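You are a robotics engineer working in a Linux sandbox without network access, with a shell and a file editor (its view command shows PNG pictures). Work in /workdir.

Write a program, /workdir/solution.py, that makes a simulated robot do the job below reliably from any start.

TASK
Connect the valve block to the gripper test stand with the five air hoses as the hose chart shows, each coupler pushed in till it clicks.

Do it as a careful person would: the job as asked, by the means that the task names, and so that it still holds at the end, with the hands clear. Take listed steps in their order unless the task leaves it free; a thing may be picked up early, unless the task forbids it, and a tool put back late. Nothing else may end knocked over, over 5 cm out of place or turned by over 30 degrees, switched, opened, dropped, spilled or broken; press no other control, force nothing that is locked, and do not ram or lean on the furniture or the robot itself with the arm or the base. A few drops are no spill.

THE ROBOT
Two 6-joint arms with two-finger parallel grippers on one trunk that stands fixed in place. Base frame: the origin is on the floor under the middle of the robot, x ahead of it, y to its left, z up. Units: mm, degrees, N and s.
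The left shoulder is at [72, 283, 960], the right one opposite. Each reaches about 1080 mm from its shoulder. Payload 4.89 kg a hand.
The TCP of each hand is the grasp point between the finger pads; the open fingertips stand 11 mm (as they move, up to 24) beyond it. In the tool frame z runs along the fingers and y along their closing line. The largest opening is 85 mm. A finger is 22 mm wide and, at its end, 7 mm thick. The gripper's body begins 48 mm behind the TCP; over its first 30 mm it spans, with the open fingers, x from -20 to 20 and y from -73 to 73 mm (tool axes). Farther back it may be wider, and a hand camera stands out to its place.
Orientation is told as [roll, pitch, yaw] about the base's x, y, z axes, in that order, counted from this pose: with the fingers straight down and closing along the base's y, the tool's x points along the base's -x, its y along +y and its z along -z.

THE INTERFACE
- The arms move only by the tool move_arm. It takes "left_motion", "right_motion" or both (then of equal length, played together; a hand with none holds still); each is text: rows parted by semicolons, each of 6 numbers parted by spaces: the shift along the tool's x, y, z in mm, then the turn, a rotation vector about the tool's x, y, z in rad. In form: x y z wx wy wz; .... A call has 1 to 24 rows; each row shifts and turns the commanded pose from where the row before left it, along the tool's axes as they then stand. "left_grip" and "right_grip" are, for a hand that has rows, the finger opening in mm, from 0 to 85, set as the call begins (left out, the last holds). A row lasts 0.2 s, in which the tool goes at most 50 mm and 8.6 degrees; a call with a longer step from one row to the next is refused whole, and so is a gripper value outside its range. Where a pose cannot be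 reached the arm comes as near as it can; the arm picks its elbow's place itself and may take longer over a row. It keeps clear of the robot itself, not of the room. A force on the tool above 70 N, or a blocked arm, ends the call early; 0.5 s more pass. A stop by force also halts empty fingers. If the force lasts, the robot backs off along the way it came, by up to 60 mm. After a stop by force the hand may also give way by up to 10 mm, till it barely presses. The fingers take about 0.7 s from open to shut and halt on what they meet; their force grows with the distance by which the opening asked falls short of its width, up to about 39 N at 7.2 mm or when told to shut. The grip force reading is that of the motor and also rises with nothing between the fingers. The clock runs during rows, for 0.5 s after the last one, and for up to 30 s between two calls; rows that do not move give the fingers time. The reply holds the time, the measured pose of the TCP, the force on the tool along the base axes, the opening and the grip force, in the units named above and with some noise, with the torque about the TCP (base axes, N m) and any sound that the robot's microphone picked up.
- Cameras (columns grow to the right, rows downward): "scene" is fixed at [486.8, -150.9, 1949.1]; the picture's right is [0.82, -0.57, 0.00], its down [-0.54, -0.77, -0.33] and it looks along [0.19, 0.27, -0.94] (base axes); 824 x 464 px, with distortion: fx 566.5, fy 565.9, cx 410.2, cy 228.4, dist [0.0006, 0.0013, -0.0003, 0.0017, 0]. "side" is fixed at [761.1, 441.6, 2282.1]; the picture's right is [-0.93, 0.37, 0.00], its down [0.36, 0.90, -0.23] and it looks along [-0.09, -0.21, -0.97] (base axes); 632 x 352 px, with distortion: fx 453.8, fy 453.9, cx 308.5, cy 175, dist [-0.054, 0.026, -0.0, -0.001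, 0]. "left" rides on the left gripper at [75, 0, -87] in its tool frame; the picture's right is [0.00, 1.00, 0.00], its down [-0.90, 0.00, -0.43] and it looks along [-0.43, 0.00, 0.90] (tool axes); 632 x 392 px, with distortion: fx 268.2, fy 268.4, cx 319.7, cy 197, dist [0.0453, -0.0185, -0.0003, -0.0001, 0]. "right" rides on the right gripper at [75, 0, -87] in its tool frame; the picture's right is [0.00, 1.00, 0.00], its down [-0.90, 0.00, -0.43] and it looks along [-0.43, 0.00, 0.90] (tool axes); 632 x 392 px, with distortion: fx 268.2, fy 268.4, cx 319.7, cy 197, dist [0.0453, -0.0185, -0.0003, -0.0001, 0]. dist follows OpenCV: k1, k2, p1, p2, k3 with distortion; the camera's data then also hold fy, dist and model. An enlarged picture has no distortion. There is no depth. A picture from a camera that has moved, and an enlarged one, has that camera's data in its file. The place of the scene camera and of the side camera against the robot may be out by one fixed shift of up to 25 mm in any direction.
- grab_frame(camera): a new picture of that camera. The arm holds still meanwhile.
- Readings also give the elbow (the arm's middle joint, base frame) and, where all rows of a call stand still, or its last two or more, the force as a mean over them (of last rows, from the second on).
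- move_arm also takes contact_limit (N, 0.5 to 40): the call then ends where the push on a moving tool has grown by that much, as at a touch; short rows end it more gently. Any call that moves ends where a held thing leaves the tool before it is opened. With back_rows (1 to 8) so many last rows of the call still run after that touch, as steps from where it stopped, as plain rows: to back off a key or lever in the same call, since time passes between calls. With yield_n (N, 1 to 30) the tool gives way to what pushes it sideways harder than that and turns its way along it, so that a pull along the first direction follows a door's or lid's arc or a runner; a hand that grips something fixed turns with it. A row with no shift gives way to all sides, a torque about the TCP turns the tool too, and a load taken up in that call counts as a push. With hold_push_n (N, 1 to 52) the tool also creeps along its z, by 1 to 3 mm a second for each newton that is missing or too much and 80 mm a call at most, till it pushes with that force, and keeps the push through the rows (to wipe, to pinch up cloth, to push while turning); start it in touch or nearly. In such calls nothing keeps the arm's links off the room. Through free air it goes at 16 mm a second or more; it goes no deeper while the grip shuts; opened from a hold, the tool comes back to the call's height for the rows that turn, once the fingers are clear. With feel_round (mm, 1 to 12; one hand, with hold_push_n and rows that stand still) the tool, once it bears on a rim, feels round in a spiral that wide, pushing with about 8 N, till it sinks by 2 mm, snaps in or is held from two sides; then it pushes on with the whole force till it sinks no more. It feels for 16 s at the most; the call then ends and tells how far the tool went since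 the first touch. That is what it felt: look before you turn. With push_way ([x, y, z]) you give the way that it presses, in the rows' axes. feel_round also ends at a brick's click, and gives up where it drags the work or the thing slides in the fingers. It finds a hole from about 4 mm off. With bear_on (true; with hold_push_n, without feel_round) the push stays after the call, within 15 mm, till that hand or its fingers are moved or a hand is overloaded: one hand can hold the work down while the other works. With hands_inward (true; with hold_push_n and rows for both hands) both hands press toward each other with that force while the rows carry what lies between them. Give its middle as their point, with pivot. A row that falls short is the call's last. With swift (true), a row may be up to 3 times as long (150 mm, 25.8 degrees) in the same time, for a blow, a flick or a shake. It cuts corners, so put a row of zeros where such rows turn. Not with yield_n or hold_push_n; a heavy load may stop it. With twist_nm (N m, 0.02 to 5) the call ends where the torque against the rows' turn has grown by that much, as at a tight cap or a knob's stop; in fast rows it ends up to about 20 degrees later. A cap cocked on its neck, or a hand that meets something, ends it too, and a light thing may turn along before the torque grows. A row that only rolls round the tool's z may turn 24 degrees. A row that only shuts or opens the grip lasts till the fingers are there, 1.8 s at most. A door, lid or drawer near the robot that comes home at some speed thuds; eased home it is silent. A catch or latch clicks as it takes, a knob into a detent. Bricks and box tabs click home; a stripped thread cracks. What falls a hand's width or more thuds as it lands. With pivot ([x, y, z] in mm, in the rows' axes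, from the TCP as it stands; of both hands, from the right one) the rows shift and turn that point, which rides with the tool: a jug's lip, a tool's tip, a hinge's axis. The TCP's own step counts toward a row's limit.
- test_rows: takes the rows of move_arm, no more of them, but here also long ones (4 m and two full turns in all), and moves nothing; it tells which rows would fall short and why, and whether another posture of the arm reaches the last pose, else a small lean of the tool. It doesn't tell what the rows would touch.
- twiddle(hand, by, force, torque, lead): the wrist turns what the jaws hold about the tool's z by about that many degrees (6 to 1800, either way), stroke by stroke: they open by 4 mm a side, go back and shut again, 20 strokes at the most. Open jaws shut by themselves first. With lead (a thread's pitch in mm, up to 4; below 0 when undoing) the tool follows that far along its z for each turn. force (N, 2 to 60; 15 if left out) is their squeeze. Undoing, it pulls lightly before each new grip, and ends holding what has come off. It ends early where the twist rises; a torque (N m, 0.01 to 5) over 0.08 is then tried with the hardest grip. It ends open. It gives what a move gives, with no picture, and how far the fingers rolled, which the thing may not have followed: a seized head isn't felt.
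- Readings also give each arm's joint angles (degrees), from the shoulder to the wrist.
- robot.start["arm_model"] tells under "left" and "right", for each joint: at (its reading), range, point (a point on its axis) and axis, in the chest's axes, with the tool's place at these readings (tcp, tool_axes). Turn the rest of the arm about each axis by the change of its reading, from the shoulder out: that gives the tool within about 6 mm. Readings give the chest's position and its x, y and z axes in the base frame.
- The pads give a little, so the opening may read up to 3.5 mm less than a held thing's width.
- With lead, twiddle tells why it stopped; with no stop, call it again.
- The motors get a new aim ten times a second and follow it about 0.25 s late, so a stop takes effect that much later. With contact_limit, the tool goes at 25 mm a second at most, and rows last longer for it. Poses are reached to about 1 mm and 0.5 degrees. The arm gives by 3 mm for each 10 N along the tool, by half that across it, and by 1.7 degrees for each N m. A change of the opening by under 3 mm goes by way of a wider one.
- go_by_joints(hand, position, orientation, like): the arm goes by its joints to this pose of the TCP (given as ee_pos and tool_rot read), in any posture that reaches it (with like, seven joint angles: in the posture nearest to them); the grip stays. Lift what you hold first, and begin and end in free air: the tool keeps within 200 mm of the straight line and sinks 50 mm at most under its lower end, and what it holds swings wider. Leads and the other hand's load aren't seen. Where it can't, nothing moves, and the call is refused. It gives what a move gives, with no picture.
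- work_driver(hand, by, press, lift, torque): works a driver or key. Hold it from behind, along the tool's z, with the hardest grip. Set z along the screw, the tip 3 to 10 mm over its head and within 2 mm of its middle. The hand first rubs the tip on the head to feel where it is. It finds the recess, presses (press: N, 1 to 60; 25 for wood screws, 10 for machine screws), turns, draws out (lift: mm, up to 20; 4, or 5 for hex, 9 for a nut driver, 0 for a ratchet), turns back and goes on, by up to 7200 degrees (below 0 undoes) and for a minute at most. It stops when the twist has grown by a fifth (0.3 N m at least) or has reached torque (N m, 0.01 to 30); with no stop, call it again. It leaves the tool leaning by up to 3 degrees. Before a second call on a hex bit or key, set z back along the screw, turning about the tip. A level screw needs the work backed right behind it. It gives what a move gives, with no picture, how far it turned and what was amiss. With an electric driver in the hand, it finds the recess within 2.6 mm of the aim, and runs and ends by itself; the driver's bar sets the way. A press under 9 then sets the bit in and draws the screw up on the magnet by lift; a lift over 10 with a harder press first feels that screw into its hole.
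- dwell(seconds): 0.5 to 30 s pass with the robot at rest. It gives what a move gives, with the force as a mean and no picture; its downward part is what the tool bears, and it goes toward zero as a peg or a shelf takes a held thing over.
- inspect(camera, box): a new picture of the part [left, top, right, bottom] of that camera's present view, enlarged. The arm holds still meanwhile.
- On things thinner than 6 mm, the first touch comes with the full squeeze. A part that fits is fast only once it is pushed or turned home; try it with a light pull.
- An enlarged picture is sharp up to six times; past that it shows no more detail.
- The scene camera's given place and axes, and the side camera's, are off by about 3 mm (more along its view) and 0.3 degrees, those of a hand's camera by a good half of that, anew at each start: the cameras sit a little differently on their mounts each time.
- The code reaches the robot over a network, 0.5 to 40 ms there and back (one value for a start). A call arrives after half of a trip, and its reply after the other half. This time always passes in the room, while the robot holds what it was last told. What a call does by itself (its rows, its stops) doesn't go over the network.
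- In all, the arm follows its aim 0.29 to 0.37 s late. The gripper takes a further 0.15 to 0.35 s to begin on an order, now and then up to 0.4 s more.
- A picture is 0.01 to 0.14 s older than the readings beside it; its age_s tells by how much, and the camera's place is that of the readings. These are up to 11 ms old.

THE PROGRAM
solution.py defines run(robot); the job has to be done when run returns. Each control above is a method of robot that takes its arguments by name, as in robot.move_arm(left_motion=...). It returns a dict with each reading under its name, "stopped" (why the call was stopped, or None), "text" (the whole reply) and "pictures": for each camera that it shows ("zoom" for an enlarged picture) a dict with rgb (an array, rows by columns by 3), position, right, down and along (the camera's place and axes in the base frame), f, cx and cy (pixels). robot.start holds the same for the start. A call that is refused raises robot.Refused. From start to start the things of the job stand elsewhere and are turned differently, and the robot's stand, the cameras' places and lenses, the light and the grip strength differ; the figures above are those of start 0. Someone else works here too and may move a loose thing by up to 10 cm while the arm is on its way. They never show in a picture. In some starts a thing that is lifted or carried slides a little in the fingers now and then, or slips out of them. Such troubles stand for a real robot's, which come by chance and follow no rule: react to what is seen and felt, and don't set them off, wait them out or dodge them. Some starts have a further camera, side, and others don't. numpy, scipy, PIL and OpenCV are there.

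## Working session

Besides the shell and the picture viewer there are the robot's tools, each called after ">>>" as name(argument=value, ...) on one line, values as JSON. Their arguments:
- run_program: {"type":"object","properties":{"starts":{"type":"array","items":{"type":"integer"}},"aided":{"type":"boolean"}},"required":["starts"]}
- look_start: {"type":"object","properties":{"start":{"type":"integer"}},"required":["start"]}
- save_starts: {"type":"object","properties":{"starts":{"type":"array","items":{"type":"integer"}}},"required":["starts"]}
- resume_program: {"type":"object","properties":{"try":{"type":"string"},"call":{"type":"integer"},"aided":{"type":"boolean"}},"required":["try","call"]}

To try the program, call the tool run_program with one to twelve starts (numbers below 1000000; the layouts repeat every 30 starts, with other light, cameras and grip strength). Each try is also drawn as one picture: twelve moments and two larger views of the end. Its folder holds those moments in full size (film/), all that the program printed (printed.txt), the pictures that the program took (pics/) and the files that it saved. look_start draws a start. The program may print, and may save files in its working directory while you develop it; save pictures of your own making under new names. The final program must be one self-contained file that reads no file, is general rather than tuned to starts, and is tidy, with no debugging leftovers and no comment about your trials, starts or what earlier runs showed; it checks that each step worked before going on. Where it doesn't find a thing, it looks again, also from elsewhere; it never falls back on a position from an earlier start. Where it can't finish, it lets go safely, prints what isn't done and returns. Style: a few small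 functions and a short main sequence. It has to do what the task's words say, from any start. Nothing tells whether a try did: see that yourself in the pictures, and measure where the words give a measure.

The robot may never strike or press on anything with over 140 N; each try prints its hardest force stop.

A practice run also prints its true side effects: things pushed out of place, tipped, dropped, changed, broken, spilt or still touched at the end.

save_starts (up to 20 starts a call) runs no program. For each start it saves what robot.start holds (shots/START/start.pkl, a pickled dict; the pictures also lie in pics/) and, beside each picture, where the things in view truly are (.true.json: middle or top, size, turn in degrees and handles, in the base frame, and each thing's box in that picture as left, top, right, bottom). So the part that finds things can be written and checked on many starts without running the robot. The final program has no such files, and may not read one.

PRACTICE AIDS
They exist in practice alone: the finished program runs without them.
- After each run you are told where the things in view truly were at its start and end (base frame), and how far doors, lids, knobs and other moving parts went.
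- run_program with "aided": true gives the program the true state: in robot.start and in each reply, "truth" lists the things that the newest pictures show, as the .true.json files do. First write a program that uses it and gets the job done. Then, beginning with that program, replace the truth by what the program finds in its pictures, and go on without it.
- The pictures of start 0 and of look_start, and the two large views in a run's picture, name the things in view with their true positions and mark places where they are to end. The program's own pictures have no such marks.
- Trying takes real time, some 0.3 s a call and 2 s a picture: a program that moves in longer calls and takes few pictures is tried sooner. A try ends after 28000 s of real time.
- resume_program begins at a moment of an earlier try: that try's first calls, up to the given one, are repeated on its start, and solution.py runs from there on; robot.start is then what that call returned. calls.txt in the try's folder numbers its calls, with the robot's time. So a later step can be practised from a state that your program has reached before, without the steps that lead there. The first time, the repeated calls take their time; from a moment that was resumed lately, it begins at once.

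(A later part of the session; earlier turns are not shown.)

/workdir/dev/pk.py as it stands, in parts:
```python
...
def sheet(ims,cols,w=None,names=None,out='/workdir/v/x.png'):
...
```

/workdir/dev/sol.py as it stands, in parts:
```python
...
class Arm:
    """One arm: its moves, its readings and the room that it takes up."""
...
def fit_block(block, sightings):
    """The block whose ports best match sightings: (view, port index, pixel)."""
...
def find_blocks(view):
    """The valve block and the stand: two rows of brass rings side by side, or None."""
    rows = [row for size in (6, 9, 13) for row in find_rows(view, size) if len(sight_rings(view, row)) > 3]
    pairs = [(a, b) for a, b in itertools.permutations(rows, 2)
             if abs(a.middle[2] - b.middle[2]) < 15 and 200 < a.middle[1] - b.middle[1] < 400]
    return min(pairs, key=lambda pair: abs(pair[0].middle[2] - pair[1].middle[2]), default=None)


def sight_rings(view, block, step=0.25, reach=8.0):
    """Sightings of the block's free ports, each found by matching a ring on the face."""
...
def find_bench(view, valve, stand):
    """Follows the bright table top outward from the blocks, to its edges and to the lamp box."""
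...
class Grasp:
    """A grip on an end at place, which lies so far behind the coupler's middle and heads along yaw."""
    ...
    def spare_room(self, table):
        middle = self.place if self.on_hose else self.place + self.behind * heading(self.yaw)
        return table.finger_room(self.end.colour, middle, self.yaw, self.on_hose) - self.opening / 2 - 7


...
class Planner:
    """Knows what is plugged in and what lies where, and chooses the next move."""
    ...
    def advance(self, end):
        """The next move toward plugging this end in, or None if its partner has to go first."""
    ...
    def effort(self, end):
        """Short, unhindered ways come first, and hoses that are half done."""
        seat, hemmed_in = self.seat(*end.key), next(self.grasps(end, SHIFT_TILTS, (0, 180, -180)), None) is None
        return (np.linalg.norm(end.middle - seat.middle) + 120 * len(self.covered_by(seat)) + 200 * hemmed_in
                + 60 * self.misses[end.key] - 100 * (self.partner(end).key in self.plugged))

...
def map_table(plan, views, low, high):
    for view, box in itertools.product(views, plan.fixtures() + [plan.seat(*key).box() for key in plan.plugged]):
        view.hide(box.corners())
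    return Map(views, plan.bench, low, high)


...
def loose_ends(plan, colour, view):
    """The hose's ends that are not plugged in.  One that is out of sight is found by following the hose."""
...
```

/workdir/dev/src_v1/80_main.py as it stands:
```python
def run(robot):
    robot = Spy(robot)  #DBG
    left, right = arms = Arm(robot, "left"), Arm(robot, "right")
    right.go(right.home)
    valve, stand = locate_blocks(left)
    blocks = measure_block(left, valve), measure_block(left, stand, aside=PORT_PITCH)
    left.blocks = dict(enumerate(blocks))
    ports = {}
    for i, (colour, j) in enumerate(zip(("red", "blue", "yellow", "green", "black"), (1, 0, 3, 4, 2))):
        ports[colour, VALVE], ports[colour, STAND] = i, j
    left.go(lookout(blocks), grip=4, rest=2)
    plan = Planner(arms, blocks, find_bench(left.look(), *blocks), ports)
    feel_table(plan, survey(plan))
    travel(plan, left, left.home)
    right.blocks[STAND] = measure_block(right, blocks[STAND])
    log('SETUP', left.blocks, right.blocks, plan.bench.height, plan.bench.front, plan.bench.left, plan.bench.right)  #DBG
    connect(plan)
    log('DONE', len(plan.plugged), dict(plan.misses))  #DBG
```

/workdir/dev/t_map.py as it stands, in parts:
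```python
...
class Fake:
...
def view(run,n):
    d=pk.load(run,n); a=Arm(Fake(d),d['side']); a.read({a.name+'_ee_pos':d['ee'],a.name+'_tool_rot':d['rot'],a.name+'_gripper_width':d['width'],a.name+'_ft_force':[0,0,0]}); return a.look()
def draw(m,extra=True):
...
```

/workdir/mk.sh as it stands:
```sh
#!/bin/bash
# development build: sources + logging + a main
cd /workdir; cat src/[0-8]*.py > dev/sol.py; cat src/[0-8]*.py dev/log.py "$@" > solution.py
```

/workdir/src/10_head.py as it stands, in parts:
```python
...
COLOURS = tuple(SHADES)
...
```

```bash
cd /workdir && cat src/60_work.py src/80_main.py dev/log.py dev/pk.py dev/t_map.py dev/t_plan.py dev/truth.py dev/lay.py dev/ov.py; ls runs shots
```

```text
# ---------------------------------------------------------------- looking round

SIGHTS = [(0, 6), (-35, 20), (35, 20), (0, 40)]
LOOKOUTS = [(-140, -15, 340), (-120, 110, 330), (-150, -110, 320)]


def between(blocks):
    return (blocks[VALVE].middle + blocks[STAND].middle) / 2


def locate_blocks(arm):
    """Looks ahead, from several places if need be, till both blocks are found."""
    for x, y, z, pitch in [(600, 130, 1120, 45), (520, 130, 1150, 45), (620, 20, 1120, 50), (620, 240, 1120, 50)]:
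        arm.go(np.array([x, y, z, 0, pitch, 0.0]), grip=85, rest=2)
        view = arm.look()
        blocks = find_blocks(view)
        if blocks:
            return [fit_block(block, sight_rings(view, block)) for block in blocks]
    raise Trouble("the valve block and the stand were not found")


def look_at_ports(arm, block):
    """Close views of a block's ports from four sides."""
    views = []
    for yaw, pitch in SIGHTS:
        arm.go(pose_at(block.middle - 8 * UP, CAMERA + 230 * CAMERA_WAY, block.yaw + yaw, pitch), grip=85, rest=2)
        views.append(arm.look((140, 90, 500, 313)))
    return views


def calibrate(arm, blocks):
    """Learns the mounting error of the hand's camera; gives the blocks as measured, and their views."""
    views = [look_at_ports(arm, block) for block in blocks]
    sightings = [[seen for view in some for seen in sight_rings(view, block)] for some, block in zip(views, blocks)]
    if min(map(len, sightings)) < 10:
        raise Trouble(f"the {arm.name} hand does not see the ports")
    arm.mount, blocks = fit_mount(blocks, sightings)
    return blocks, [[view.remounted(arm.mount) for view in some] for some in views]


def look_at_chart(arm, blocks):
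    """Reads the chart behind the blocks, from several places if need be."""
    for offset in [(-180, 0, 235), (-180, 70, 250), (-180, -70, 250), (-240, 0, 260)]:
        arm.go(pose_at(between(blocks) + offset, pitch=60), rest=2)
        with contextlib.suppress(Trouble):
            return read_chart(arm.look((140, 60, 500, 283)), chart_plane(blocks))
    raise Trouble("the hose chart could not be read")


def set_up(robot):
    """Measures the blocks and the bench, and reads from the chart which end goes into which port."""
    left, right = arms = Arm(robot, "left"), Arm(robot, "right")
    right.go(right.home)
    blocks, views = calibrate(left, locate_blocks(left))
    labels = [list(read_labels(views[block], blocks[block], LABELS[block])) for block in (VALVE, STAND)]
    ports = {(colour, block): labels[block].index(texts[block])
             for colour, texts in look_at_chart(left, blocks).items() for block in (VALVE, STAND)}
    left.go(pose_at(between(blocks) + (-165, -15, 300), pitch=-5), grip=4, rest=2)
    bench = find_bench(left.look(), *blocks)
    left.go(left.home)
    calibrate(right, blocks[STAND:])
    log('SETUP', blocks, left.mount, right.mount, ports, bench.height, bench.front, bench.left, bench.right)  #DBG
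    return Planner(arms, blocks, bench, ports)


def travel(plan, arm, goal, **options):
    """Takes a hand to goal by a free way, after sending the other one home."""
    for mover, pose in [(other, other.home) for other in plan.arms if other is not arm] + [(arm, goal)]:
        if mover is arm or np.abs(mover.aim - pose).max() > 10:
            way = mover.route(mover.aim, pose, plan.obstacles(mover))
            if way is None:
                raise Trouble(f"the {mover.name} hand has no free way")
            mover.go(*way, **(options if mover is arm else {}))


def map_table(plan, views, low, high):
    for view, box in itertools.product(views, plan.fixtures() + [plan.seat(*key).box() for key in plan.plugged]):
        view.hide(box.corners())
    return Map(views, plan.bench, low, high)


def survey(plan):
    """Maps the table and notes the loose ends, from further places as long as one is not in sight."""
    arm, bench, views = plan.arms[0], plan.bench, []
    for offset in LOOKOUTS:
        travel(plan, arm, pose_at(between(plan.blocks) + offset, pitch=-5), grip=4, rest=2)
        views = [arm.look((0, 0, 330, 290)), arm.look((302, 0, 632, 290))] + views
        plan.table = map_table(plan, views, (bench.front, bench.right), (bench.back, bench.left))
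        plan.ends = [end for colour in COLOURS for end in loose_ends(plan, colour, views[0])]
        if sum(end.in_sight for end in plan.ends) + len(plan.plugged) == len(plan.ports):
            return


def loose_ends(plan, colour, view):
    """The hose's ends that are not plugged in.  One that is out of sight is found by following the hose."""
    table, blocks = plan.table, [block for block in (VALVE, STAND) if (colour, block) not in plan.plugged]
    found = [(place, yaw, table.trace(colour, place + RELIEF_END * heading(yaw), yaw + 180), True)
             for place, yaw in (table.couplers(colour)[:len(blocks)] if blocks else [])]
    if len(found) == len(blocks) - 1:
        if found:
            hose = found[0][2]
        else:
            seat = plan.seat(colour, 1 - blocks[0])
            ray = seat.tail - view.position
            hose = table.trace(colour, view.position + ray * (table.origin[2] - view.position[2]) / ray[2], seat.yaw + 180)
        if len(hose) > 12:
            found.append((hose[-1], bearing(hose[-1] - hose[-5]), hose[::-1], False))
    if len(found) < len(blocks):
        return []
    found.sort(key=lambda end: -end[0][1])
    return [End(colour, block, place, wound(yaw, block), hose, in_sight)
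            for block, (place, yaw, hose, in_sight) in zip(blocks, found)]


def check_ports(plan):
    """Looks down on the couplers that clicked, and strikes off those that no longer sit in their ports."""
    arm = plan.arms[0]
    for index, block in enumerate(plan.blocks):
        travel(plan, arm, pose_at(block.middle + (-25, 0, 240), CAMERA, pitch=-10), grip=85, rest=2)
        view = arm.look((166, 20, 466, 206))
        for box in plan.fixtures():
            view.hide(box.corners())
        ports = Map([view], plan.bench, block.middle - 130, block.middle + 130, PORT_HEIGHT)
        for key in [key for key in plan.plugged if key[1] == index]:
            seat = plan.seat(*key)
            likeness, middle, _ = ports.fit_coupler(seat.colour, seat.middle, [seat.yaw], 8, front=4)
            log('   seated', key, round(likeness, 2), middle - seat.middle)  #DBG
            if likeness < 0.5 or np.linalg.norm(middle - seat.middle) > 4:
                plan.plugged.remove(key)


# ---------------------------------------------------------------- handling

def look_closer(plan, grasp):
    """The grasp as corrected by a picture from right above it."""
    table = map_table(plan, [grasp.arm.look()], grasp.place - 90, grasp.place + 90)
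    if grasp.on_hose:
        fit, place, yaw = table.fit_hose(grasp.end.colour, grasp.place, grasp.yaw)
        found = [(place, yaw)] if fit > 0.3 else []
    else:
        found = [(middle - grasp.behind * heading(yaw), yaw) for middle, yaw in table.couplers(grasp.end.colour)]
    for place, yaw in found:
        closer = replace(grasp, place=place, yaw=grasp.yaw + wrap(yaw - grasp.yaw))
        if np.linalg.norm(place - grasp.place) < 30: log('   closer', place, round(yaw), 'was', grasp.place, round(grasp.yaw), 'room', closer.spare_room(table), 'was', grasp.spare_room(plan.table), 'reach', plan.can_reach(closer))  #DBG
        if (np.linalg.norm(place - grasp.place) < 20 and abs(closer.yaw - grasp.yaw) < 30
                and closer.spare_room(table) > -0.5 and plan.can_reach(closer)):
            return closer
    raise Trouble("it does not lie as expected")


def holds_coupler(arm):
    return 10.5 < arm.width < 15.5


def pick_up(plan, grasp):
    """Sets the fingertips on the table round the end and grips it; gives the grasp as it was made."""
    arm = grasp.arm
    travel(plan, arm, shifted(grasp.pose(), HOVER * UP), grip=grasp.opening, rest=2)
    grasp = look_closer(plan, grasp)
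    pose = grasp.pose()
    arm.go(shifted(pose, HOVER * UP), shifted(pose, 18 * UP), pace=25)
    arm.bring((0, 0, 0), pose[:3] + 15 * UP, 1.0)
    arm.move(shifted(arm.aim, -18 * UP), pace=1.8, contact_limit=3)
    log('   down', arm.pose - pose)  #DBG
    if arm.pose[2] > pose[2] + 2.5:
        raise Trouble("the fingers met something")
    arm.grip(0)
    if not (1 < arm.width < 5.5 if grasp.on_hose else holds_coupler(arm)):
        raise Trouble(f"the fingers shut to {arm.width} mm")
    return grasp


def lay_down(arm, *way, **options):
    """Follows the way, and the last of it gently, till what is held touches down."""
    arm.move(*way[:-1], shifted(way[-1], 8 * UP), **options)
    arm.move(np.r_[arm.aim[:2], way[-1][2] + 1, arm.aim[3:]], pace=2.5, contact_limit=4)


def let_go(plan, arm):
    """Opens the fingers a little and rises clear of everything."""
    if arm.width < OPENING - 2:
        arm.grip(OPENING if arm.width > 6 else HOSE_OPENING)
    clear = plan.bench.height + FINGERTIP + HOVER
    if arm.pose[2] < clear - 10:
        away = -8 * AHEAD * (arm.pose[2] > plan.bench.height + FINGERTIP + 30)
        arm.go(shifted(arm.aim, away + 25 * UP), np.r_[(arm.aim[:3] + away)[:2], clear, arm.aim[3:]], pace=25)


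def push_home(arm, tip, port, inward):
    """Pushes the pin into the port, feeling round for it if it meets the rim; tells whether it clicked."""
    def depth():
        return (arm.place_of(tip) - port) @ inward

    arm.heard.discard("snap")
    arm.bring(tip, port - 4 * inward, 0.6)
    log('   before', arm.place_of(tip) - port)  #DBG
    arm.move(shifted(arm.aim, 20 * inward), pace=1.2, contact_limit=14, rest=2)
    log('   pushed', arm.place_of(tip) - port, arm.heard)  #DBG
    if "snap" not in arm.heard and depth() < 4 and holds_coupler(arm):
        way = inward @ tool(*arm.pose[3:])
        arm.play(np.zeros((2, 6)), hold_push_n=20, feel_round=5, push_way=way.round(4).tolist())
        arm.aim = arm.pose
        log('   felt', arm.place_of(tip) - port, arm.heard)  #DBG
    if "snap" not in arm.heard and depth() > 3 and holds_coupler(arm):
        arm.move(shifted(arm.aim, (20 - depth()) * inward), pace=1.2, contact_limit=24, rest=2)
        log('   pushed on', arm.place_of(tip) - port, arm.heard)  #DBG
    return "snap" in arm.heard


def plug_in(plan, grasp):
    """Takes the gripped coupler into its port; if it does not click, lays it back where it was."""
    arm, seat = grasp.arm, plan.seat(*grasp.end.key)
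    tip, inward = grasp.tip(arm.pose), heading(seat.yaw)
    arm.look((255, 195, 385, 300))  #DBG
    poses = plan.approach(grasp, tip)
    if poses is None:
        raise Trouble("the port is out of reach")
    arm.go(*plan.lift(grasp)[1:], poses[0], pace=22, rest=2)
    arm.look((255, 195, 385, 300))  #DBG
    if not holds_coupler(arm):
        raise Trouble("the coupler slipped")
    arm.go(shifted(poses[1], -4 * inward), pace=20)
    if not push_home(arm, tip, seat.middle + COLLAR_FRONT * inward, inward):
        arm.go(shifted(arm.aim, -18 * inward), poses[0], pace=10)
        arm.look((255, 195, 385, 300))  #DBG
        lay_down(arm, *plan.lift(grasp)[::-1], pace=22)
        raise Trouble("the coupler did not click")
    plan.plugged.add(seat.key)


def carry_out(plan, move):
    arm = move.grasp.arm
    try:
        try:
            grasp = pick_up(plan, move.grasp)
        except Trouble:
            plan.failed_grips.append(move.grasp.place)
            raise
        plan.failed_grips.clear()
        if move.release is None:
            plug_in(plan, grasp)
        else:
            plan.shifts[grasp.end.key] += 1
            gently = dict(pace=5, contact_limit=6) if grasp.on_hose else dict(pace=22)
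            lay_down(arm, *plan.delivery(replace(move, grasp=grasp)), **gently)
    finally:
        let_go(plan, arm)


def connect(plan):
    """Looks and makes one move at a time, till all ten couplers are seen to sit in their ports."""
    for turn in range(50):
        if len(plan.plugged) == len(plan.ports) or any("pop" in arm.heard for arm in plan.arms):
            for arm in plan.arms:
                arm.heard.clear()
            check_ports(plan)
            if len(plan.plugged) == len(plan.ports):
                return
        survey(plan)
        log('ENDS', *[f'{e.colour}{e.block}:{e.middle[0]:.0f},{e.middle[1]:.0f},{e.yaw:.0f}' + '?' * (not e.in_sight) for e in plan.ends])  #DBG
        move = plan.choose()
        if move is None and plan.failed_grips:
            plan.failed_grips.clear()
            continue
        if move is None:
            raise Trouble("no way was found to get at the remaining ends")
        g, r = move.grasp, move.release; log('MOVE', turn, g.end.key, g.arm.name, g.place, round(g.yaw), 'behind', g.behind, g.pitch, g.roll, g.flip, 'to', r and (r.place, round(r.yaw)))  #DBG
        try:
            carry_out(plan, move)
        except Trouble as trouble:
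            log('TROUBLE', trouble)  #DBG
            plan.misses[move.grasp.end.key] += 1


def run(robot):
    robot = Spy(robot)  #DBG
    plan = set_up(robot)
    try:
        connect(plan)
    except Trouble as trouble:
        log('STOPPED', trouble)  #DBG
    travel(plan, plan.arms[0], plan.arms[0].home)
    log('DONE', len(plan.plugged), dict(plan.misses))  #DBG
# ---- development logging (not part of the final program)
import pickle, os
np.set_printoptions(precision=1, suppress=True, linewidth=200)
LOG = open('log.txt', 'a')
def log(*a):
    print(*a, file=LOG, flush=True)
class Spy:
    def __init__(s, robot): s.r, s.start, s.Refused, s.n, s.k, s.last = robot, robot.start, robot.Refused, 0, 0, robot.start
    def __getattr__(s, name):
        def call(**kw):
            r = getattr(s.r, name)(**kw); s.k += 1
            if 'left_ee_pos' in r: s.last = r
            if 'truth' in r: s.truth = r['truth']
            if name in ('grab_frame', 'inspect'):
                s.n += 1; p = list(r['pictures'].values())[0]; side = kw['camera']
                d = {k: v for k, v in p.items() if k != 'rgb'}
                d.update(side=side, ee=s.last[side + '_ee_pos'], rot=s.last[side + '_tool_rot'], width=s.last[side + '_gripper_width'], truth=r.get('truth'), box=kw.get('box'),
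                         png=cv2.imencode('.png', p['rgb'][..., ::-1])[1].tobytes())
                pickle.dump(d, open(f'p{s.n:03d}.pk', 'wb')); log(f'  [{s.k}] picture {s.n} {side} {kw.get("box")}')
            elif name == 'move_arm':
                side = 'left' if 'left_motion' in kw else 'right'
                extra = [l[:110] for l in r['text'].split('\n') if not l.startswith(('left_', 'right_', 'chest', 't:', 'left joints', 'right joints'))]
                log(f'  [{s.k}] t={r["t"]:.0f} {side[0]} rows={kw[side + "_motion"].count(";") + 1}', {k: v for k, v in kw.items() if 'motion' not in k} or '', r[side + '_ee_pos'], r[side + '_tool_rot'],
                    'f', r.get(side + '_mean force', r[side + '_ft_force']), 'w', r[side + '_gripper_width'], r[side + '_gripper_force'], *extra)
            return r
        return call
import pickle,cv2,numpy as np,sys,glob
def load(run,n=None):
    d=pickle.load(open(run if n is None else f'/workdir/runs/{run}/p{n:03d}.pk','rb')); d['rgb']=cv2.imdecode(np.frombuffer(d['png'],np.uint8),1)[...,::-1].copy(); return d
def sheet(ims,cols,w=None,names=None,out='/workdir/v/x.png'):
    o=[]
    w=w or ims[0].shape[1]; h=max(int(i.shape[0]*w/i.shape[1]) for i in ims)
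    for k,im in enumerate(ims):
        im=np.clip(im,0,255).astype(np.uint8); im=cv2.resize(im,(w,int(im.shape[0]*w/im.shape[1])),interpolation=cv2.INTER_AREA)
        t=np.zeros((h,w,3),np.uint8); t[:im.shape[0]]=im[...,::-1]
        if names: cv2.putText(t,str(names[k]),(4,14),0,.5,(255,0,255))
        o.append(t)
    while len(o)%cols: o.append(o[0]*0)
    cv2.imwrite(out,np.vstack([np.hstack(o[i:i+cols]) for i in range(0,len(o),cols)]))
if __name__=='__main__':
    # pk.py cols width run:n,n,n ...
    ims,names=[],[]
    for a in sys.argv[3:]:
        run,ns=a.split(':')
        for n in ns.split(','): ims.append(load(run,int(n))['rgb']); names.append(run[-8:]+':'+n)
    sheet(ims,int(sys.argv[1]),int(sys.argv[2]),names)
import sys,pickle,glob,time; sys.path.insert(0,'dev')
from sol import *
import pk,truth
np.set_printoptions(precision=1,suppress=True,linewidth=200)
class Fake:
    def __init__(s,d): s.d=d; s.start=pickle.load(open('shots/0/start.pkl','rb'))
    def grab_frame(s,camera): return {'pictures':{camera:s.d}}
def view(run,n):
    d=pk.load(run,n); a=Arm(Fake(d),d['side']); a.read({a.name+'_ee_pos':d['ee'],a.name+'_tool_rot':d['rot'],a.name+'_gripper_width':d['width'],a.name+'_ft_force':[0,0,0]}); return a.look()
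def draw(m,extra=True):
    im=np.clip(m.shades*210,0,255); im[~m.seen]=(150,150,170); im=np.ascontiguousarray(im.astype(np.uint8))
    lab=np.full(im.shape,255.)
    for c in COLOURS: lab+=m.layers[c][...,None]*(np.array(SHADES[c])**2*255-255)
    px=lambda p:tuple(int(v) for v in (p-m.origin)[1::-1].round())
    for c in COLOURS:
        for p,y in m.couplers(c):
            cv2.circle(im,px(p),3,(255,255,255),-1); cv2.line(im,px(p),px(p+40*heading(y)),(255,0,255),1)
            for q in m.trace(c,p-22*heading(y),y+180)[::2]: cv2.circle(im,px(q),1,(0,255,255),-1)
    return [im[::-1,::-1],lab[::-1,::-1]]
if __name__=='__main__':
    ims=[]
    for s in (13,15,16,17,19,20):
        run=f'012_start{s}'; f=view(run,1); bl=[fit_block(b,sight_rings(f,b)) for b in find_blocks(f)]
        bench=find_bench(view(run,7),*bl); face=bl[0].middle
        print(s,'front',round(bench.front-face[0]),'left',round(bench.left-face[1]),'right',round(bench.right),'lamp front',round(bench.boxes[0].origin[0]+bench.boxes[0].low[0]))
        t=time.time(); vs=[view(run,n) for n in (8,9,7)]
        for v in vs:
            for b in bench.boxes[4:]: v.hide(b.corners())
        m=Map(vs,bench,(bench.front,bench.right),(bench.back,bench.left)); T=truth.couplers(s); t1=time.time()-t
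        for c in COLOURS:
            o=[]
            for p,y in m.couplers(c):
                _,q,yy=min(T,key=lambda t:np.linalg.norm(t[1]-p)); o.append(f'{(p-q)[:2]} {wrap(y-yy):.0f} L{m.fit_coupler(c,p,[y],1)[0]:.2f} n{len(m.trace(c,p-22*heading(y),y+180))}')
            print('   ',c,*o)
        print('   time',round(t1,1),round(time.time()-t,1)); ims+=draw(m)
    pk.sheet(ims[:8],2,880)
import sys,pickle,glob,time; sys.path.insert(0,'dev')
from t_map import *
for s in (13,15,16,17,19,20):
    run=f'012_start{s}'; f=view(run,1); bl=[fit_block(b,sight_rings(f,b)) for b in find_blocks(f)]
    bench=find_bench(view(run,7),*bl); bench.height=860
    arms=[Arm(Fake(None),n) for n in ('left','right')]; arms[0].blocks=dict(enumerate(bl)); arms[1].blocks={1:bl[1]}
    ports={}
    for i,(c,j) in enumerate(zip(("red","blue","yellow","green","black"),(1,0,3,4,2))): ports[c,0],ports[c,1]=i,j
    plan=Planner(arms,bl,bench,ports); vs=[view(run,n) for n in (8,9,7)]
    m=map_table(plan,vs,(bench.front,bench.right),(bench.back,bench.left))
    plan.ends=[e for c in COLOURS for e in loose_ends(plan,m,c,vs[0])]
    print(s,round(bench.front-bl[0].middle[0]),bench.right)
    for e in plan.ends:
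        t=time.time(); mv=plan.plug_move(e,m) or plan.shift_move(e,m); g=mv and mv.grasp
        print('  ',e.key,e.middle[:2],round(e.yaw),e.in_sight,'X' if plan.crosses(e) else '',mv and (g.arm.name,g.behind,g.pitch,g.roll,g.flip,mv.spot and (mv.spot[0][:2],round(mv.spot[1])), len(g.arm.route(g.arm.home,shifted(g.pose(),HOVER*UP),plan.obstacles(g.arm)) or [])),round(time.time()-t,1))
import json,glob,numpy as np
def couplers(S):
    out=[]
    for f in sorted(glob.glob(f'shots/{S}/pics/*.true.json')):
        d=json.load(open(f)); d=d if isinstance(d,list) else d.get('things',d)
        for t in d:
            if 'coupler' in t['name'] and 'yaw' in t:
                y=t['yaw']+90; c=np.array(t['centre'])-3*np.array([np.cos(np.radians(y)),np.sin(np.radians(y)),0])
                if not any(np.linalg.norm(c-o[1])<3 for o in out): out.append((t['name'].split()[0],c,y))
    return out
import sys,json,glob,pickle; sys.path.insert(0,'dev')
import numpy as np,cv2,pk,truth
COL={'red':(220,30,30),'yellow':(230,190,0),'green':(0,160,60),'blue':(30,70,230),'black':(0,0,0)}
ims=[]
for s in range(30):
    hoses={}
    for f in glob.glob(f'shots/{s}/pics/*.true.json'):
        d=json.load(open(f)); d=d if isinstance(d,list) else d.get('things',d)
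        for t in d:
            if 'air hose' in t['name']: hoses[t['name'].split()[0]]=np.array(t['corners'])[:,:2]
    C=truth.couplers(s); P=np.array([c[1] for c in C])
    im=np.full((520,900,3),255,np.uint8); px=lambda p:(int(560-p[1]),int(900-p[0]))
    for x in (745,795,845): cv2.line(im,px((x,600)),px((x,-400)),(200,200,200))
    for c,p,y in C:
        h=np.array([np.cos(np.radians(y)),np.sin(np.radians(y)),0]); cv2.line(im,px(p-20*h),px(p+16*h),COL[c],12); cv2.line(im,px(p),px(p+30*h),COL[c],3)
    for c,q in hoses.items(): cv2.polylines(im,[np.array([px(p) for p in q])],True,COL[c],2)
    ims.append(im); print(s,len(C),P.min(0)[:2].round(),P.max(0)[:2].round(),sorted(round((y+180)%360-180) for _,_,y in C))
pk.sheet(ims,5,384,list(range(30)))
# overview sheet: ov.py run n1 n2 ...  (n = first tile number)
import sys; sys.path.insert(0,'dev')
import pk,numpy as np,cv2
run=sys.argv[1]; ims=[];names=[]
for n in map(int,sys.argv[2:]):
    a,b=pk.load(run,n)['rgb'],pk.load(run,n+1)['rgb']
    s=a.shape[1]/330
    ims.append(np.hstack([a[:, :int(316*s)], b[:, int(14*s):]])); names.append(n)
pk.sheet(ims,2,960,names)
runs:
003_start0
004_start0
005_start0
006_start1
007_start0
008_start1
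009_start0
009_start1
009_start10
009_start11
009_start2
009_start3
009_start4
009_start5
009_start6
009_start7
009_start8
009_start9
010_start12
010_start13
010_start14
010_start15
010_start16
010_start17
010_start18
010_start19
010_start20
010_start21
010_start22
010_start23
011_start19
012_start13
012_start15
012_start16
012_start17
012_start19
012_start20
013_start17
014_start17
015_start0
015_start1
015_start17
015_start2

shots:
0
1
10
1000
11
12
13
14
15
16
17
18
19
2
20
2001
21
22
23
24
25
26
27
28
29
3
30
30002
31
32
33
4
400003
5
6
60
61
7
8
9
```

```bash
cd /workdir && sed -i "s/a.name+'_ft_force':\[0,0,0\]}/a.name+'_ft_force':[0,0,0],'text':''}/" dev/t_map.py && cat > dev/t_plan.py <<'EOF'
import sys,pickle,glob,time; sys.path.insert(0,'dev')
from t_map import *
ims=[]
for s in (13,15,16,17,19,20):
    run=f'012_start{s}'; f=view(run,1); bl=[fit_block(b,sight_rings(f,b)) for b in find_blocks(f)]
    bench=find_bench(view(run,7),*bl); bench.height=860
    arms=[Arm(Fake(None),n) for n in ('left','right')]
    ports={}
    for i,(c,j) in enumerate(zip(("red","blue","yellow","green","black"),(1,0,3,4,2))): ports[c,0],ports[c,1]=i,j
    plan=Planner(arms,bl,bench,ports); vs=[view(run,n) for n in (8,9,7)]
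    plan.table=map_table(plan,vs,(bench.front,bench.right),(bench.back,bench.left))
    plan.ends=[e for c in COLOURS for e in loose_ends(plan,c,vs[0])]
    print(s,round(bench.front-bl[0].middle[0]),bench.right)
    ims+=draw(plan.table)
    for e in sorted(plan.ends,key=plan.effort):
        t=time.time(); mv=plan.advance(e); g=mv and mv.grasp; r=mv and mv.release
        room=Grasp(arms[0],e,e.middle,e.yaw,0,0,0).spare_room(plan.table)
        print('  ',e.key,e.middle[:2],round(e.yaw),e.in_sight,'room',round(room,1),'eff',round(plan.effort(e)),mv and (g.end.key,g.arm.name,g.behind,g.pitch,g.roll,g.flip,r and (r.place[:2],round(r.yaw))),round(time.time()-t,1))
pk.sheet(ims[:8],2,880)
EOF
./mk.sh && time python dev/t_plan.py
```

```text
13 -344 -329.762259479466
   ('black', 0) [788.8 152.2] -19 True room 12.0 eff 65 (('black', 0), 'left', 2.0, 6, 0, 0, None) 0.0
   ('red', 0) [750.4 281.3] -19 True room 12.0 eff 107 (('red', 0), 'left', 2.0, 6, 0, 0, None) 0.0
   ('blue', 1) [738.6 -32.3] -32 True room 12.0 eff 262 None 0.0
   ('yellow', 1) [ 786.7 -183.1] -21 True room 12.0 eff 266 None 0.1
   ('black', 1) [735.6  97.7] -29 True room 12.0 eff 269 (('blue', 1), 'left', 2.0, 0, 0, 0, (array([604.5,   1.8]), -51)) 0.2
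   ('red', 1) [727.8 214.2] -19 True room 12.0 eff 335 (('blue', 0), 'left', 2.0, 0, 0, 0, (array([710.9, 373.2]), 94)) 0.2
   ('blue', 0) [774.7  27.9] -20 True room 12.0 eff 400 (('red', 0), 'left', 2.0, 0, 0, 0, (array([754. , 344.3]), 28)) 0.2
   ('green', 0) [881.5 499.2] -21 True room -6.0 eff 609 None 0.0
   ('yellow', 0) [ 811.6 -115.4] -20 True room 12.0 eff 737 (('yellow', 0), 'right', 2.0, 10, 0, 0, (array([560.6,  -1.8]), 87)) 0.2
   ('green', 1) [858.8 431.8] -21 True room 12.0 eff 765 (('green', 1), 'left', 2.0, 0, 0, 0, (array([771.3, 122.2]), -106)) 0.2
15 -344 -381.92380734096474
   ('black', 0) [700.  129.4] 23 True room 12.0 eff 134 (('black', 0), 'left', 2.0, 6, 0, 0, None) 0.0
   ('blue', 1) [ 721.1 -127.5] 39 True room 12.0 eff 185 None 0.0
   ('black', 1) [728.  63.] 23 True room 12.0 eff 283 (('blue', 0), 'left', 2.0, 0, 0, 0, (array([648.1, 201.1]), 94)) 0.2
   ('red', 0) [789.7 358.1] -10 True room -5.0 eff 290 (('red', 0), 'left', 50.0, 0, 0, 0, (array([676.3, 377.2]), -9)) 0.2
   ('green', 0) [847.9 459.7] 29 True room 12.0 eff 415 None 0.1
   ('yellow', 1) [ 875.2 -317.8] -12 True room -9.0 eff 548 None 0.0
   ('red', 1) [778.9 287.3] -9 True room 9.5 eff 555 (('red', 1), 'left', 2.0, 0, 0, 0, (array([646.8, 249.7]), -53)) 0.2
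   ('blue', 0) [679. -70.] 37 True room 12.0 eff 594 (('blue', 0), 'left', 2.0, 0, 0, 0, (array([648.1, 201.1]), 94)) 0.1
   ('green', 1) [881.4 396.6] 29 True room 12.0 eff 662 (('green', 1), 'left', 2.0, 0, 0, 0, (array([573.7, 145. ]), -110)) 0.3
   ('yellow', 0) [ 886.7 -247.3] -15 True room 12.0 eff 662 (('yellow', 0), 'left', 180.0, 10, 0, 0, (array([ 647.5, -198.7]), -8)) 1.6
16 -345 -377.7084706197445
   ('red', 1) [720.6 154.1] 8 True room 12.0 eff 189 (('red', 1), 'left', 2.0, 6, 0, 0, None) 0.0
   ('red', 0) [710.5 224.5] 8 True room 12.0 eff 225 (('green', 1), 'left', 120.0, 0, 0, 0, (array([474.1, 146.6]), 79)) 0.2
   ('black', 0) [669.6 112.3] 17 True room 12.0 eff 240 (('red', 1), 'left', 2.0, 0, 0, 0, (array([539.4, 148.9]), -56)) 0.3
   ('black', 1) [688.4  43.3] 16 True room 12.0 eff 265 (('blue', 0), 'left', 2.0, 0, 0, 0, (array([660.5, 310.3]), 90)) 0.2
   ('blue', 1) [659.5 -99.7] -3 True room 12.0 eff 295 None 0.0
   ('green', 0) [571.2 301.1] 17 True room 12.0 eff 370 None 0.0
   ('blue', 0) [635.6 -31.7] -1 True room 12.0 eff 440 (('red', 0), 'left', 2.0, 0, 0, 0, (array([720.6, 355.3]), 90)) 0.2
   ('yellow', 1) [ 752.1 -317.1] 5 True room 12.0 eff 544 None 0.2
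   ('yellow', 0) [ 746.2 -245.6] 6 True room 12.0 eff 579 (('yellow', 0), 'left', 2.0, 30, 0, 0, (array([541.2,  40.4]), 110)) 0.4
   ('green', 1) [593.8 234.3] 15 True room -1.0 eff 740 (('green', 1), 'left', 120.0, 0, 0, 0, (array([474.1, 146.6]), 79)) 0.2
17 -346 -376.6992645765247
   ('black', 0) [683.2 101.3] 32 True room 12.0 eff 71 (('black', 0), 'left', 2.0, 6, 0, 0, None) 0.0
   ('black', 1) [722.2  41.3] 31 True room 12.0 eff 230 (('blue', 0), 'left', 2.0, 0, 0, 0, (array([462.2, 221.4]), 110)) 0.4
   ('yellow', 1) [ 646.7 -208.6] 25 True room 12.0 eff 264 None 0.0
   ('blue', 1) [661.4 -99.9] -6 True room 12.0 eff 265 None 0.0
   ('red', 1) [642.5 176.3] 29 True room 12.0 eff 340 (('blue', 0), 'left', 2.0, 0, 0, 0, (array([462.2, 221.4]), 110)) 0.3
   ('red', 0) [608.5 239.3] 30 True room -3.0 eff 341 (('red', 0), 'left', 80.0, 0, 0, 0, (array([441.2, 160.9]), 23)) 0.4
   ('blue', 0) [666.5 -28.7] -1 True room 7.5 eff 410 (('red', 1), 'left', 2.0, 0, 0, 0, (array([492.2,  75.2]), -110)) 0.3
   ('green', 0) [655.4 397.9] 39 True room 12.0 eff 483 None 0.0
   ('yellow', 0) [ 620.5 -143.7] 23 True room 12.0 eff 734 (('yellow', 0), 'left', 2.0, 0, 0, 0, (array([461.6,  41.3]), 93)) 0.3
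   ('green', 1) [698. 341.] 39 True room 12.0 eff 844 (('green', 1), 'left', 2.0, 10, 0, 0, (array([462.2,  45.2]), -110)) 0.4
19 -345 -276.23980774766966
   ('black', 0) [628.1 175.1] 18 True room 12.0 eff 122 (('black', 0), 'left', 2.0, 6, 0, 0, None) 0.0
   ('red', 0) [612.3 342.2] 33 True room 12.0 eff 133 (('red', 0), 'left', 2.0, 6, 0, 0, None) 0.0
   ('black', 1) [642.1 109.1] 16 True room 12.0 eff 239 (('blue', 0), 'left', 2.0, 0, 0, 0, (array([564.4, 381.8]), 97)) 0.2
   ('blue', 1) [610.1  -9.2] -3 True room 12.0 eff 300 None 0.0
   ('red', 1) [650.  281.3] 32 True room 12.0 eff 340 (('black', 1), 'left', 2.0, 0, 0, 0, (array([533.7, -64.3]), -77)) 0.2
   ('yellow', 1) [ 758.2 -220.2] -31 True room 12.0 eff 347 None 0.0
   ('blue', 0) [607.1  54.8] -5 True room 12.0 eff 442 (('red', 1), 'left', 2.0, 0, 0, 0, (array([489.9, 205.6]), -110)) 0.2
   ('yellow', 0) [ 792.8 -157.7] -31 True room 12.0 eff 474 (('yellow', 0), 'left', 2.0, 20, 0, 0, (array([489.9, 111.9]), 110)) 0.3
   ('green', 0) [789.8 548.3] -38 True room -6.0 eff 729 None 0.0
   ('green', 1) [748.8 489.3] -39 True room -6.0 eff 732 (('green', 1), 'left', 70.0, 0, 0, 0, (array([607.3, 536.2]), -4)) 0.5
20 -346 -381.3778209227039
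   ('blue', 1) [759.2 -85.2] -9 True room 12.0 eff 131 None 0.0
   ('black', 0) [704.  216.1] 15 True room 12.0 eff 160 (('black', 0), 'left', 2.0, 6, 0, 0, None) 0.0
   ('red', 0) [789.2 257.6] -2 True room 12.0 eff 186 (('black', 0), 'left', 2.0, 0, 0, 0, (array([560.9, 171.7]), 110)) 0.2
   ('black', 1) [724.  145.6] 17 True room 12.0 eff 356 (('blue', 1), 'left', 2.0, 0, 0, 0, (array([633.7, -65. ]), -43)) 0.2
   ('red', 1) [786.2 188.6] 3 True room 12.0 eff 459 (('blue', 0), 'left', 2.0, 0, 0, 0, (array([768.5,  67.5]), 36)) 0.2
   ('green', 0) [788.7 405.3] 34 True room 12.0 eff 486 None 0.0
   ('blue', 0) [770.2 -14.2] -9 True room 12.0 eff 511 (('red', 0), 'left', 2.0, 0, 0, 0, (array([693.7, 307.2]), 45)) 0.3
   ('yellow', 1) [ 736.8 -267.4] 14 True room 12.0 eff 514 None 0.2
   ('yellow', 0) [ 721.9 -197.4] 13 True room 12.0 eff 781 (('yellow', 0), 'left', 2.0, 20, 0, 0, (array([754.8,  66.7]), 79)) 0.3
   ('green', 1) [824.4 344.6] 29 True room 12.0 eff 849 (('green', 1), 'left', 2.0, 20, 0, 0, (array([560.7, 130.5]), -107)) 0.3
real	1m18.394s
user	1m6.807s
sys	0m4.522s
```

>>> run_program(starts=[17], aided=true)

```text
start 17: the program ran to its end; ended at 509 s after 286 calls; force stops 0; side effects: none; picture: runs/016_start17/film.png
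truly, at the start (base frame, mm): green air hose middle [576.0, 294.0, 863.0]; green coupler middle [655.0, 401.0, 866.0], turned -52.0 degrees; green coupler middle [699.0, 343.0, 866.0], turned -52.0 degrees; red air hose middle [515.0, 147.0, 863.0]; red coupler middle [610.0, 240.0, 866.0], turned -61.0 degrees; red coupler middle [644.0, 177.0, 866.0], turned -61.0 degrees; black air hose middle [599.0, 2.0, 863.0]; black coupler middle [686.0, 102.0, 866.0], turned -58.0 degrees; black coupler middle [725.0, 42.0, 866.0], turned -58.0 degrees; blue air hose middle [539.0, -57.0, 864.0]; blue coupler middle [669.0, -30.0, 866.0], turned -91.0 degrees; blue coupler middle [665.0, -103.0, 866.0], turned -96.0 degrees; yellow air hose middle [520.0, -229.0, 863.0]; yellow coupler middle [624.0, -146.0, 866.0], turned -67.0 degrees; yellow coupler middle [653.0, -212.0, 866.0], turned -67.0 degrees
truly, at the end (base frame, mm): green air hose middle [630.0, 16.0, 891.0]; green coupler middle [732.0, 170.0, 910.0], turned -90.0 degrees; green coupler middle [732.0, -140.0, 910.0], turned -90.0 degrees; red air hose middle [632.0, 135.0, 888.0]; red coupler middle [732.0, 290.0, 910.0], turned -90.0 degrees; red coupler middle [732.0, -20.0, 910.0], turned -90.0 degrees; black air hose middle [613.0, 38.0, 881.0]; black coupler middle [732.0, 130.0, 910.0], turned -90.0 degrees; black coupler middle [732.0, -60.0, 910.0], turned -90.0 degrees; blue air hose middle [617.0, 134.0, 884.0]; blue coupler middle [732.0, 250.0, 910.0], turned -90.0 degrees; blue coupler middle [732.0, 20.0, 910.0], turned -90.0 degrees; yellow air hose middle [630.0, 54.0, 890.0]; yellow coupler middle [732.0, 210.0, 910.0], turned -90.0 degrees; yellow coupler middle [732.0, -100.0, 910.0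], turned -90.0 degrees; beige lamp supply middle [640.0, -480.0, 1015.0], turned -90.0 degrees
```

View /workdir/runs/016_start17/film.png

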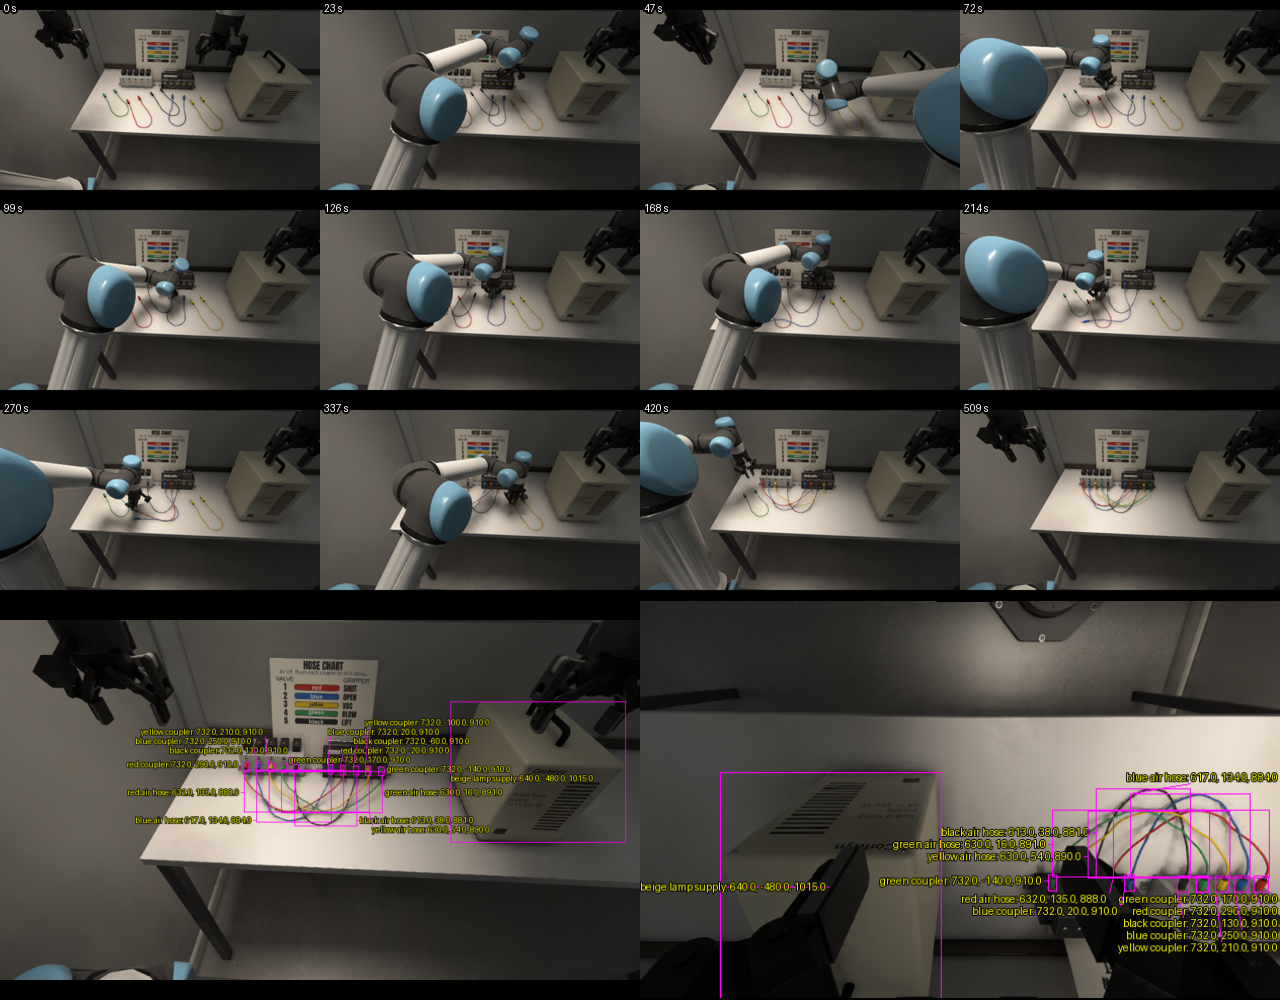

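```bash
cd /workdir; cat runs/016_start17/printed.txt; grep -v "^  \[" runs/016_start17/log.txt | cut -c1-230 | tail -n +22
```

```text
 [-0.09  0.17 -0.17  0.64  0.04]
 [-0.01  0.2   0.1  -0.02  0.73]
 [ 0.13  0.11  0.78 -0.09 -0.09]]
SETUP [Block(middle=array([745.7, 210.2, 909.7]), yaw=np.float64(-0.029669526592016063)), Block(middle=array([745.5, -59.7, 909.9]), yaw=np.float64(-0.04337459880441317))] [-0.4 -0.4 -1.8  0.1  0.   0.3] [-0.6 -0.8  2.1 -0.1 -0.2 
ENDS red0:608,239,30 red1:643,176,29 yellow0:621,-145,26 yellow1:650,-211,25 green0:653,398,39 green1:698,342,40 blue0:667,-30,0 blue1:663,-102,-6 black0:683,101,32 black1:722,40,31
MOVE 0 ('black', 0) left [681.8  99.7 865.8] 32 behind 2.0 6 0 0 to None
   closer [682.6  99.6 865.8] 32 was [681.8  99.7 865.8] 32 room 12.0 was 12.0 reach True
   down [ 0.4 -0.4  0.2  0.   0.   0.1]
   before [-4.3 -0.5  0.4]
   pushed [10.  -0.3  0.2] {'snap'}
ENDS red0:608,239,30 red1:643,176,29 yellow0:622,-145,25 yellow1:649,-211,26 green0:654,398,39 green1:698,342,39 blue0:666,-29,-9 blue1:663,-102,-7 black1:726,41,36
MOVE 1 ('black', 1) left [724.2  39.3 865.8] 36 behind 2.0 30 0 0 to (array([668.8,  87.1, 865.8]), -25)
   closer [725.6  39.1 865.8] 37 was [724.2  39.3 865.8] 36 room 12.0 was 12.0 reach True
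   down [-1.5 -0.7  0.4  0.1 -0.1  0. ]
ENDS red0:608,239,30 red1:642,176,30 yellow0:621,-146,24 yellow1:649,-211,25 green0:653,398,39 green1:697,342,39 blue0:667,-30,-8 blue1:662,-102,-7 black1:676,82,-11
MOVE 2 ('blue', 0) left [664.6 -29.5 865.8] -8 behind 2.0 0 0 0 to (array([461.3, 219.3, 865.8]), 110)
   closer [665.6 -29.3 865.8] -6 was [664.6 -29.5 865.8] -8 room 12.0 was 12.0 reach True
   down [-0.3  0.7  0.1 -0.1 -0.1 -0.2]
ENDS red0:608,238,29 red1:642,176,29 yellow0:622,-146,24 yellow1:649,-211,26 green0:654,397,38 green1:697,342,40 blue0:460,221,110 blue1:664,-100,-22 black1:677,82,-10
MOVE 3 ('black', 1) left [674.6  82.2 865.8] -10 behind 2.0 6 0 0 to None
   closer [674.6  82.4 865.8] -10 was [674.6  82.2 865.8] -10 room 12.0 was 12.0 reach True
   down [-0.3  0.6  0.3  0.1  0.1  0.3]
   before [-4.1  0.5 -0.4]
   pushed [ 9.8 -0.2 -0.3] {'snap'}
ENDS red0:607,239,30 red1:642,176,29 yellow0:622,-146,25 yellow1:649,-211,26 green0:654,398,39 green1:697,341,39 blue0:460,221,110 blue1:663,-100,-22
MOVE 4 ('blue', 1) left [660.8 -99.  865.8] -22 behind 2.0 6 0 0 to None
   closer [661.9 -99.3 865.8] -21 was [660.8 -99.  865.8] -22 room 12.0 was 12.0 reach True
   down [ 0.1 -0.8  0.4  0.   0.1  0.1]
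   before [-4.5 -0.1 -0.5]
   pushed [10.2 -0.2 -0.4] {'snap'}
ENDS red0:607,239,30 red1:643,176,29 yellow0:622,-146,24 yellow1:649,-211,25 green0:654,397,38 green1:697,342,39 blue0:461,221,106
MOVE 5 ('red', 1) left [640.9 175.2 865.8] 29 behind 2.0 6 0 0 to None
   closer [641.  174.8 865.8] 28 was [640.9 175.2 865.8] 29 room 12.0 was 12.0 reach True
   down [-0.7  0.8  0.2 -0.1  0.2  0.1]
   before [-3.5  1.3  0.7]
   pushed [10.  -0.3 -0.3] {'snap'}
ENDS red0:608,239,43 yellow0:622,-146,25 yellow1:649,-211,25 green0:653,398,39 green1:697,342,39 blue0:492,180,106
MOVE 6 ('red', 0) left [579.1 211.5 865.8] 44 behind 40.0 0 0 0 to (array([518.5, 152. , 865.8]), 44)
   closer [579.1 211.5 865.8] 44 was [579.1 211.5 865.8] 44 room 6.0 was 6.0 reach True
   down [ 0.4  1.5  0.6 -0.2 -0.1  0. ]
ENDS red0:544,189,68 yellow0:621,-146,25 yellow1:649,-211,26 green0:653,398,39 green1:697,342,39 blue0:483,164,91
MOVE 7 ('red', 0) left [543.5 187.4 865.8] 68 behind 2.0 6 0 0 to None
   closer [544.1 186.7 865.8] 68 was [543.5 187.4 865.8] 68 room 12.0 was 12.0 reach True
   down [-0.1 -0.   0.2  0.1 -0.1 -0.1]
   before [-4.2  0.3  0.2]
   pushed [ 8.9 -0.3  0.3] {'snap'}
ENDS yellow0:621,-145,25 yellow1:649,-211,26 green0:653,398,39 green1:697,342,40 blue0:484,166,96
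MOVE 8 ('blue', 0) left [483.8 164.3 865.8] 96 behind 2.0 6 0 0 to None
   closer [483.2 163.4 865.8] 97 was [483.8 164.3 865.8] 96 room 12.0 was 12.0 reach True
   down [-1.2  0.7  0.5 -0.1  0.2 -0.1]
   before [-3.5  0.1 -0.2]
   pushed [ 9.7 -0.4 -0.3] {'snap'}
ENDS yellow0:622,-146,24 yellow1:649,-211,26 green0:653,398,39 green1:697,341,39
MOVE 9 ('yellow', 0) left [ 619.8 -146.6  865.8] 24 behind 2.0 0 0 0 to (array([519.7, -50.5, 865.8]), 62)
   closer [ 620.9 -147.8  865.8] 24 was [ 619.8 -146.6  865.8] 24 room 12.0 was 12.0 reach True
   down [ 0.2 -0.8  0.2 -0.3  0.5 -0.1]
ENDS yellow0:520,-50,62 yellow1:649,-211,25 green0:654,398,39 green1:697,342,39
MOVE 10 ('yellow', 1) left [ 647.1 -212.3  865.8] 25 behind 2.0 6 0 0 to None
   closer [ 649.3 -214.1  865.8] 23 was [ 647.1 -212.3  865.8] 25 room 12.0 was 12.0 reach True
   down [ 0.9  0.5  0.3  0.2  0.1 -0.2]
   before [-4.1 -0.2  0.2]
   pushed [10.1 -0.6 -0.2] {'snap'}
ENDS yellow0:520,-26,76 green0:654,397,38 green1:697,341,38
MOVE 11 ('yellow', 0) left [519.1 -27.8 865.8] 76 behind 2.0 6 0 0 to None
   closer [519.6 -26.7 865.8] 76 was [519.1 -27.8 865.8] 76 room 12.0 was 12.0 reach True
   down [-0.8 -0.   0.2  0.   0.2  0.1]
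   before [-3.7  0.4  0.5]
   pushed [10.4 -0.3  0.2] {'snap'}
ENDS green0:653,398,39 green1:697,342,39
MOVE 12 ('green', 1) left [695.5 340.7 865.8] 39 behind 2.0 0 -9 0 to (array([491.3,  -1.9, 865.8]), -110)
   closer [696.1 340.9 865.8] 37 was [695.5 340.7 865.8] 39 room 12.0 was 11.0 reach True
   down [ 0.9 -0.5  0.   0.2  0.2 -0.1]
ENDS green0:654,396,48 green1:492,-2,-110
MOVE 13 ('green', 0) left [652.7 394.5 865.8] 48 behind 2.0 6 0 0 to None
   closer [653.1 395.4 865.8] 46 was [652.7 394.5 865.8] 48 room 12.0 was 12.0 reach True
   down [ 0.8 -0.1  0.3  0.1  0.1 -0.2]
   before [-3.5  0.3 -0.2]
   pushed [10.7 -0.4 -0.3] {'snap'}
ENDS green1:497,2,-84
MOVE 14 ('green', 1) left [496.4   4.2 865.8] -84 behind 2.0 6 0 0 to None
   closer [496.4   4.3 865.8] -85 was [496.4   4.2 865.8] -84 room 12.0 was 12.0 reach True
   down [ 0.7  1.   0.2  0.1  0.1 -0.1]
   before [-3.7 -0.4  0.1]
   pushed [10.1 -0.5 -0.3] {'snap'}
   seated ('green', 0) 0.85 [0. 0. 0.]
   seated ('black', 0) 0.88 [0. 0. 0.]
   seated ('blue', 0) 0.84 [0. 0. 0.]
   seated ('red', 0) 0.84 [0. 0. 0.]
   seated ('yellow', 0) 0.87 [0. 0. 0.]
STOPPED the left hand has no free way
DONE 10 {}
```

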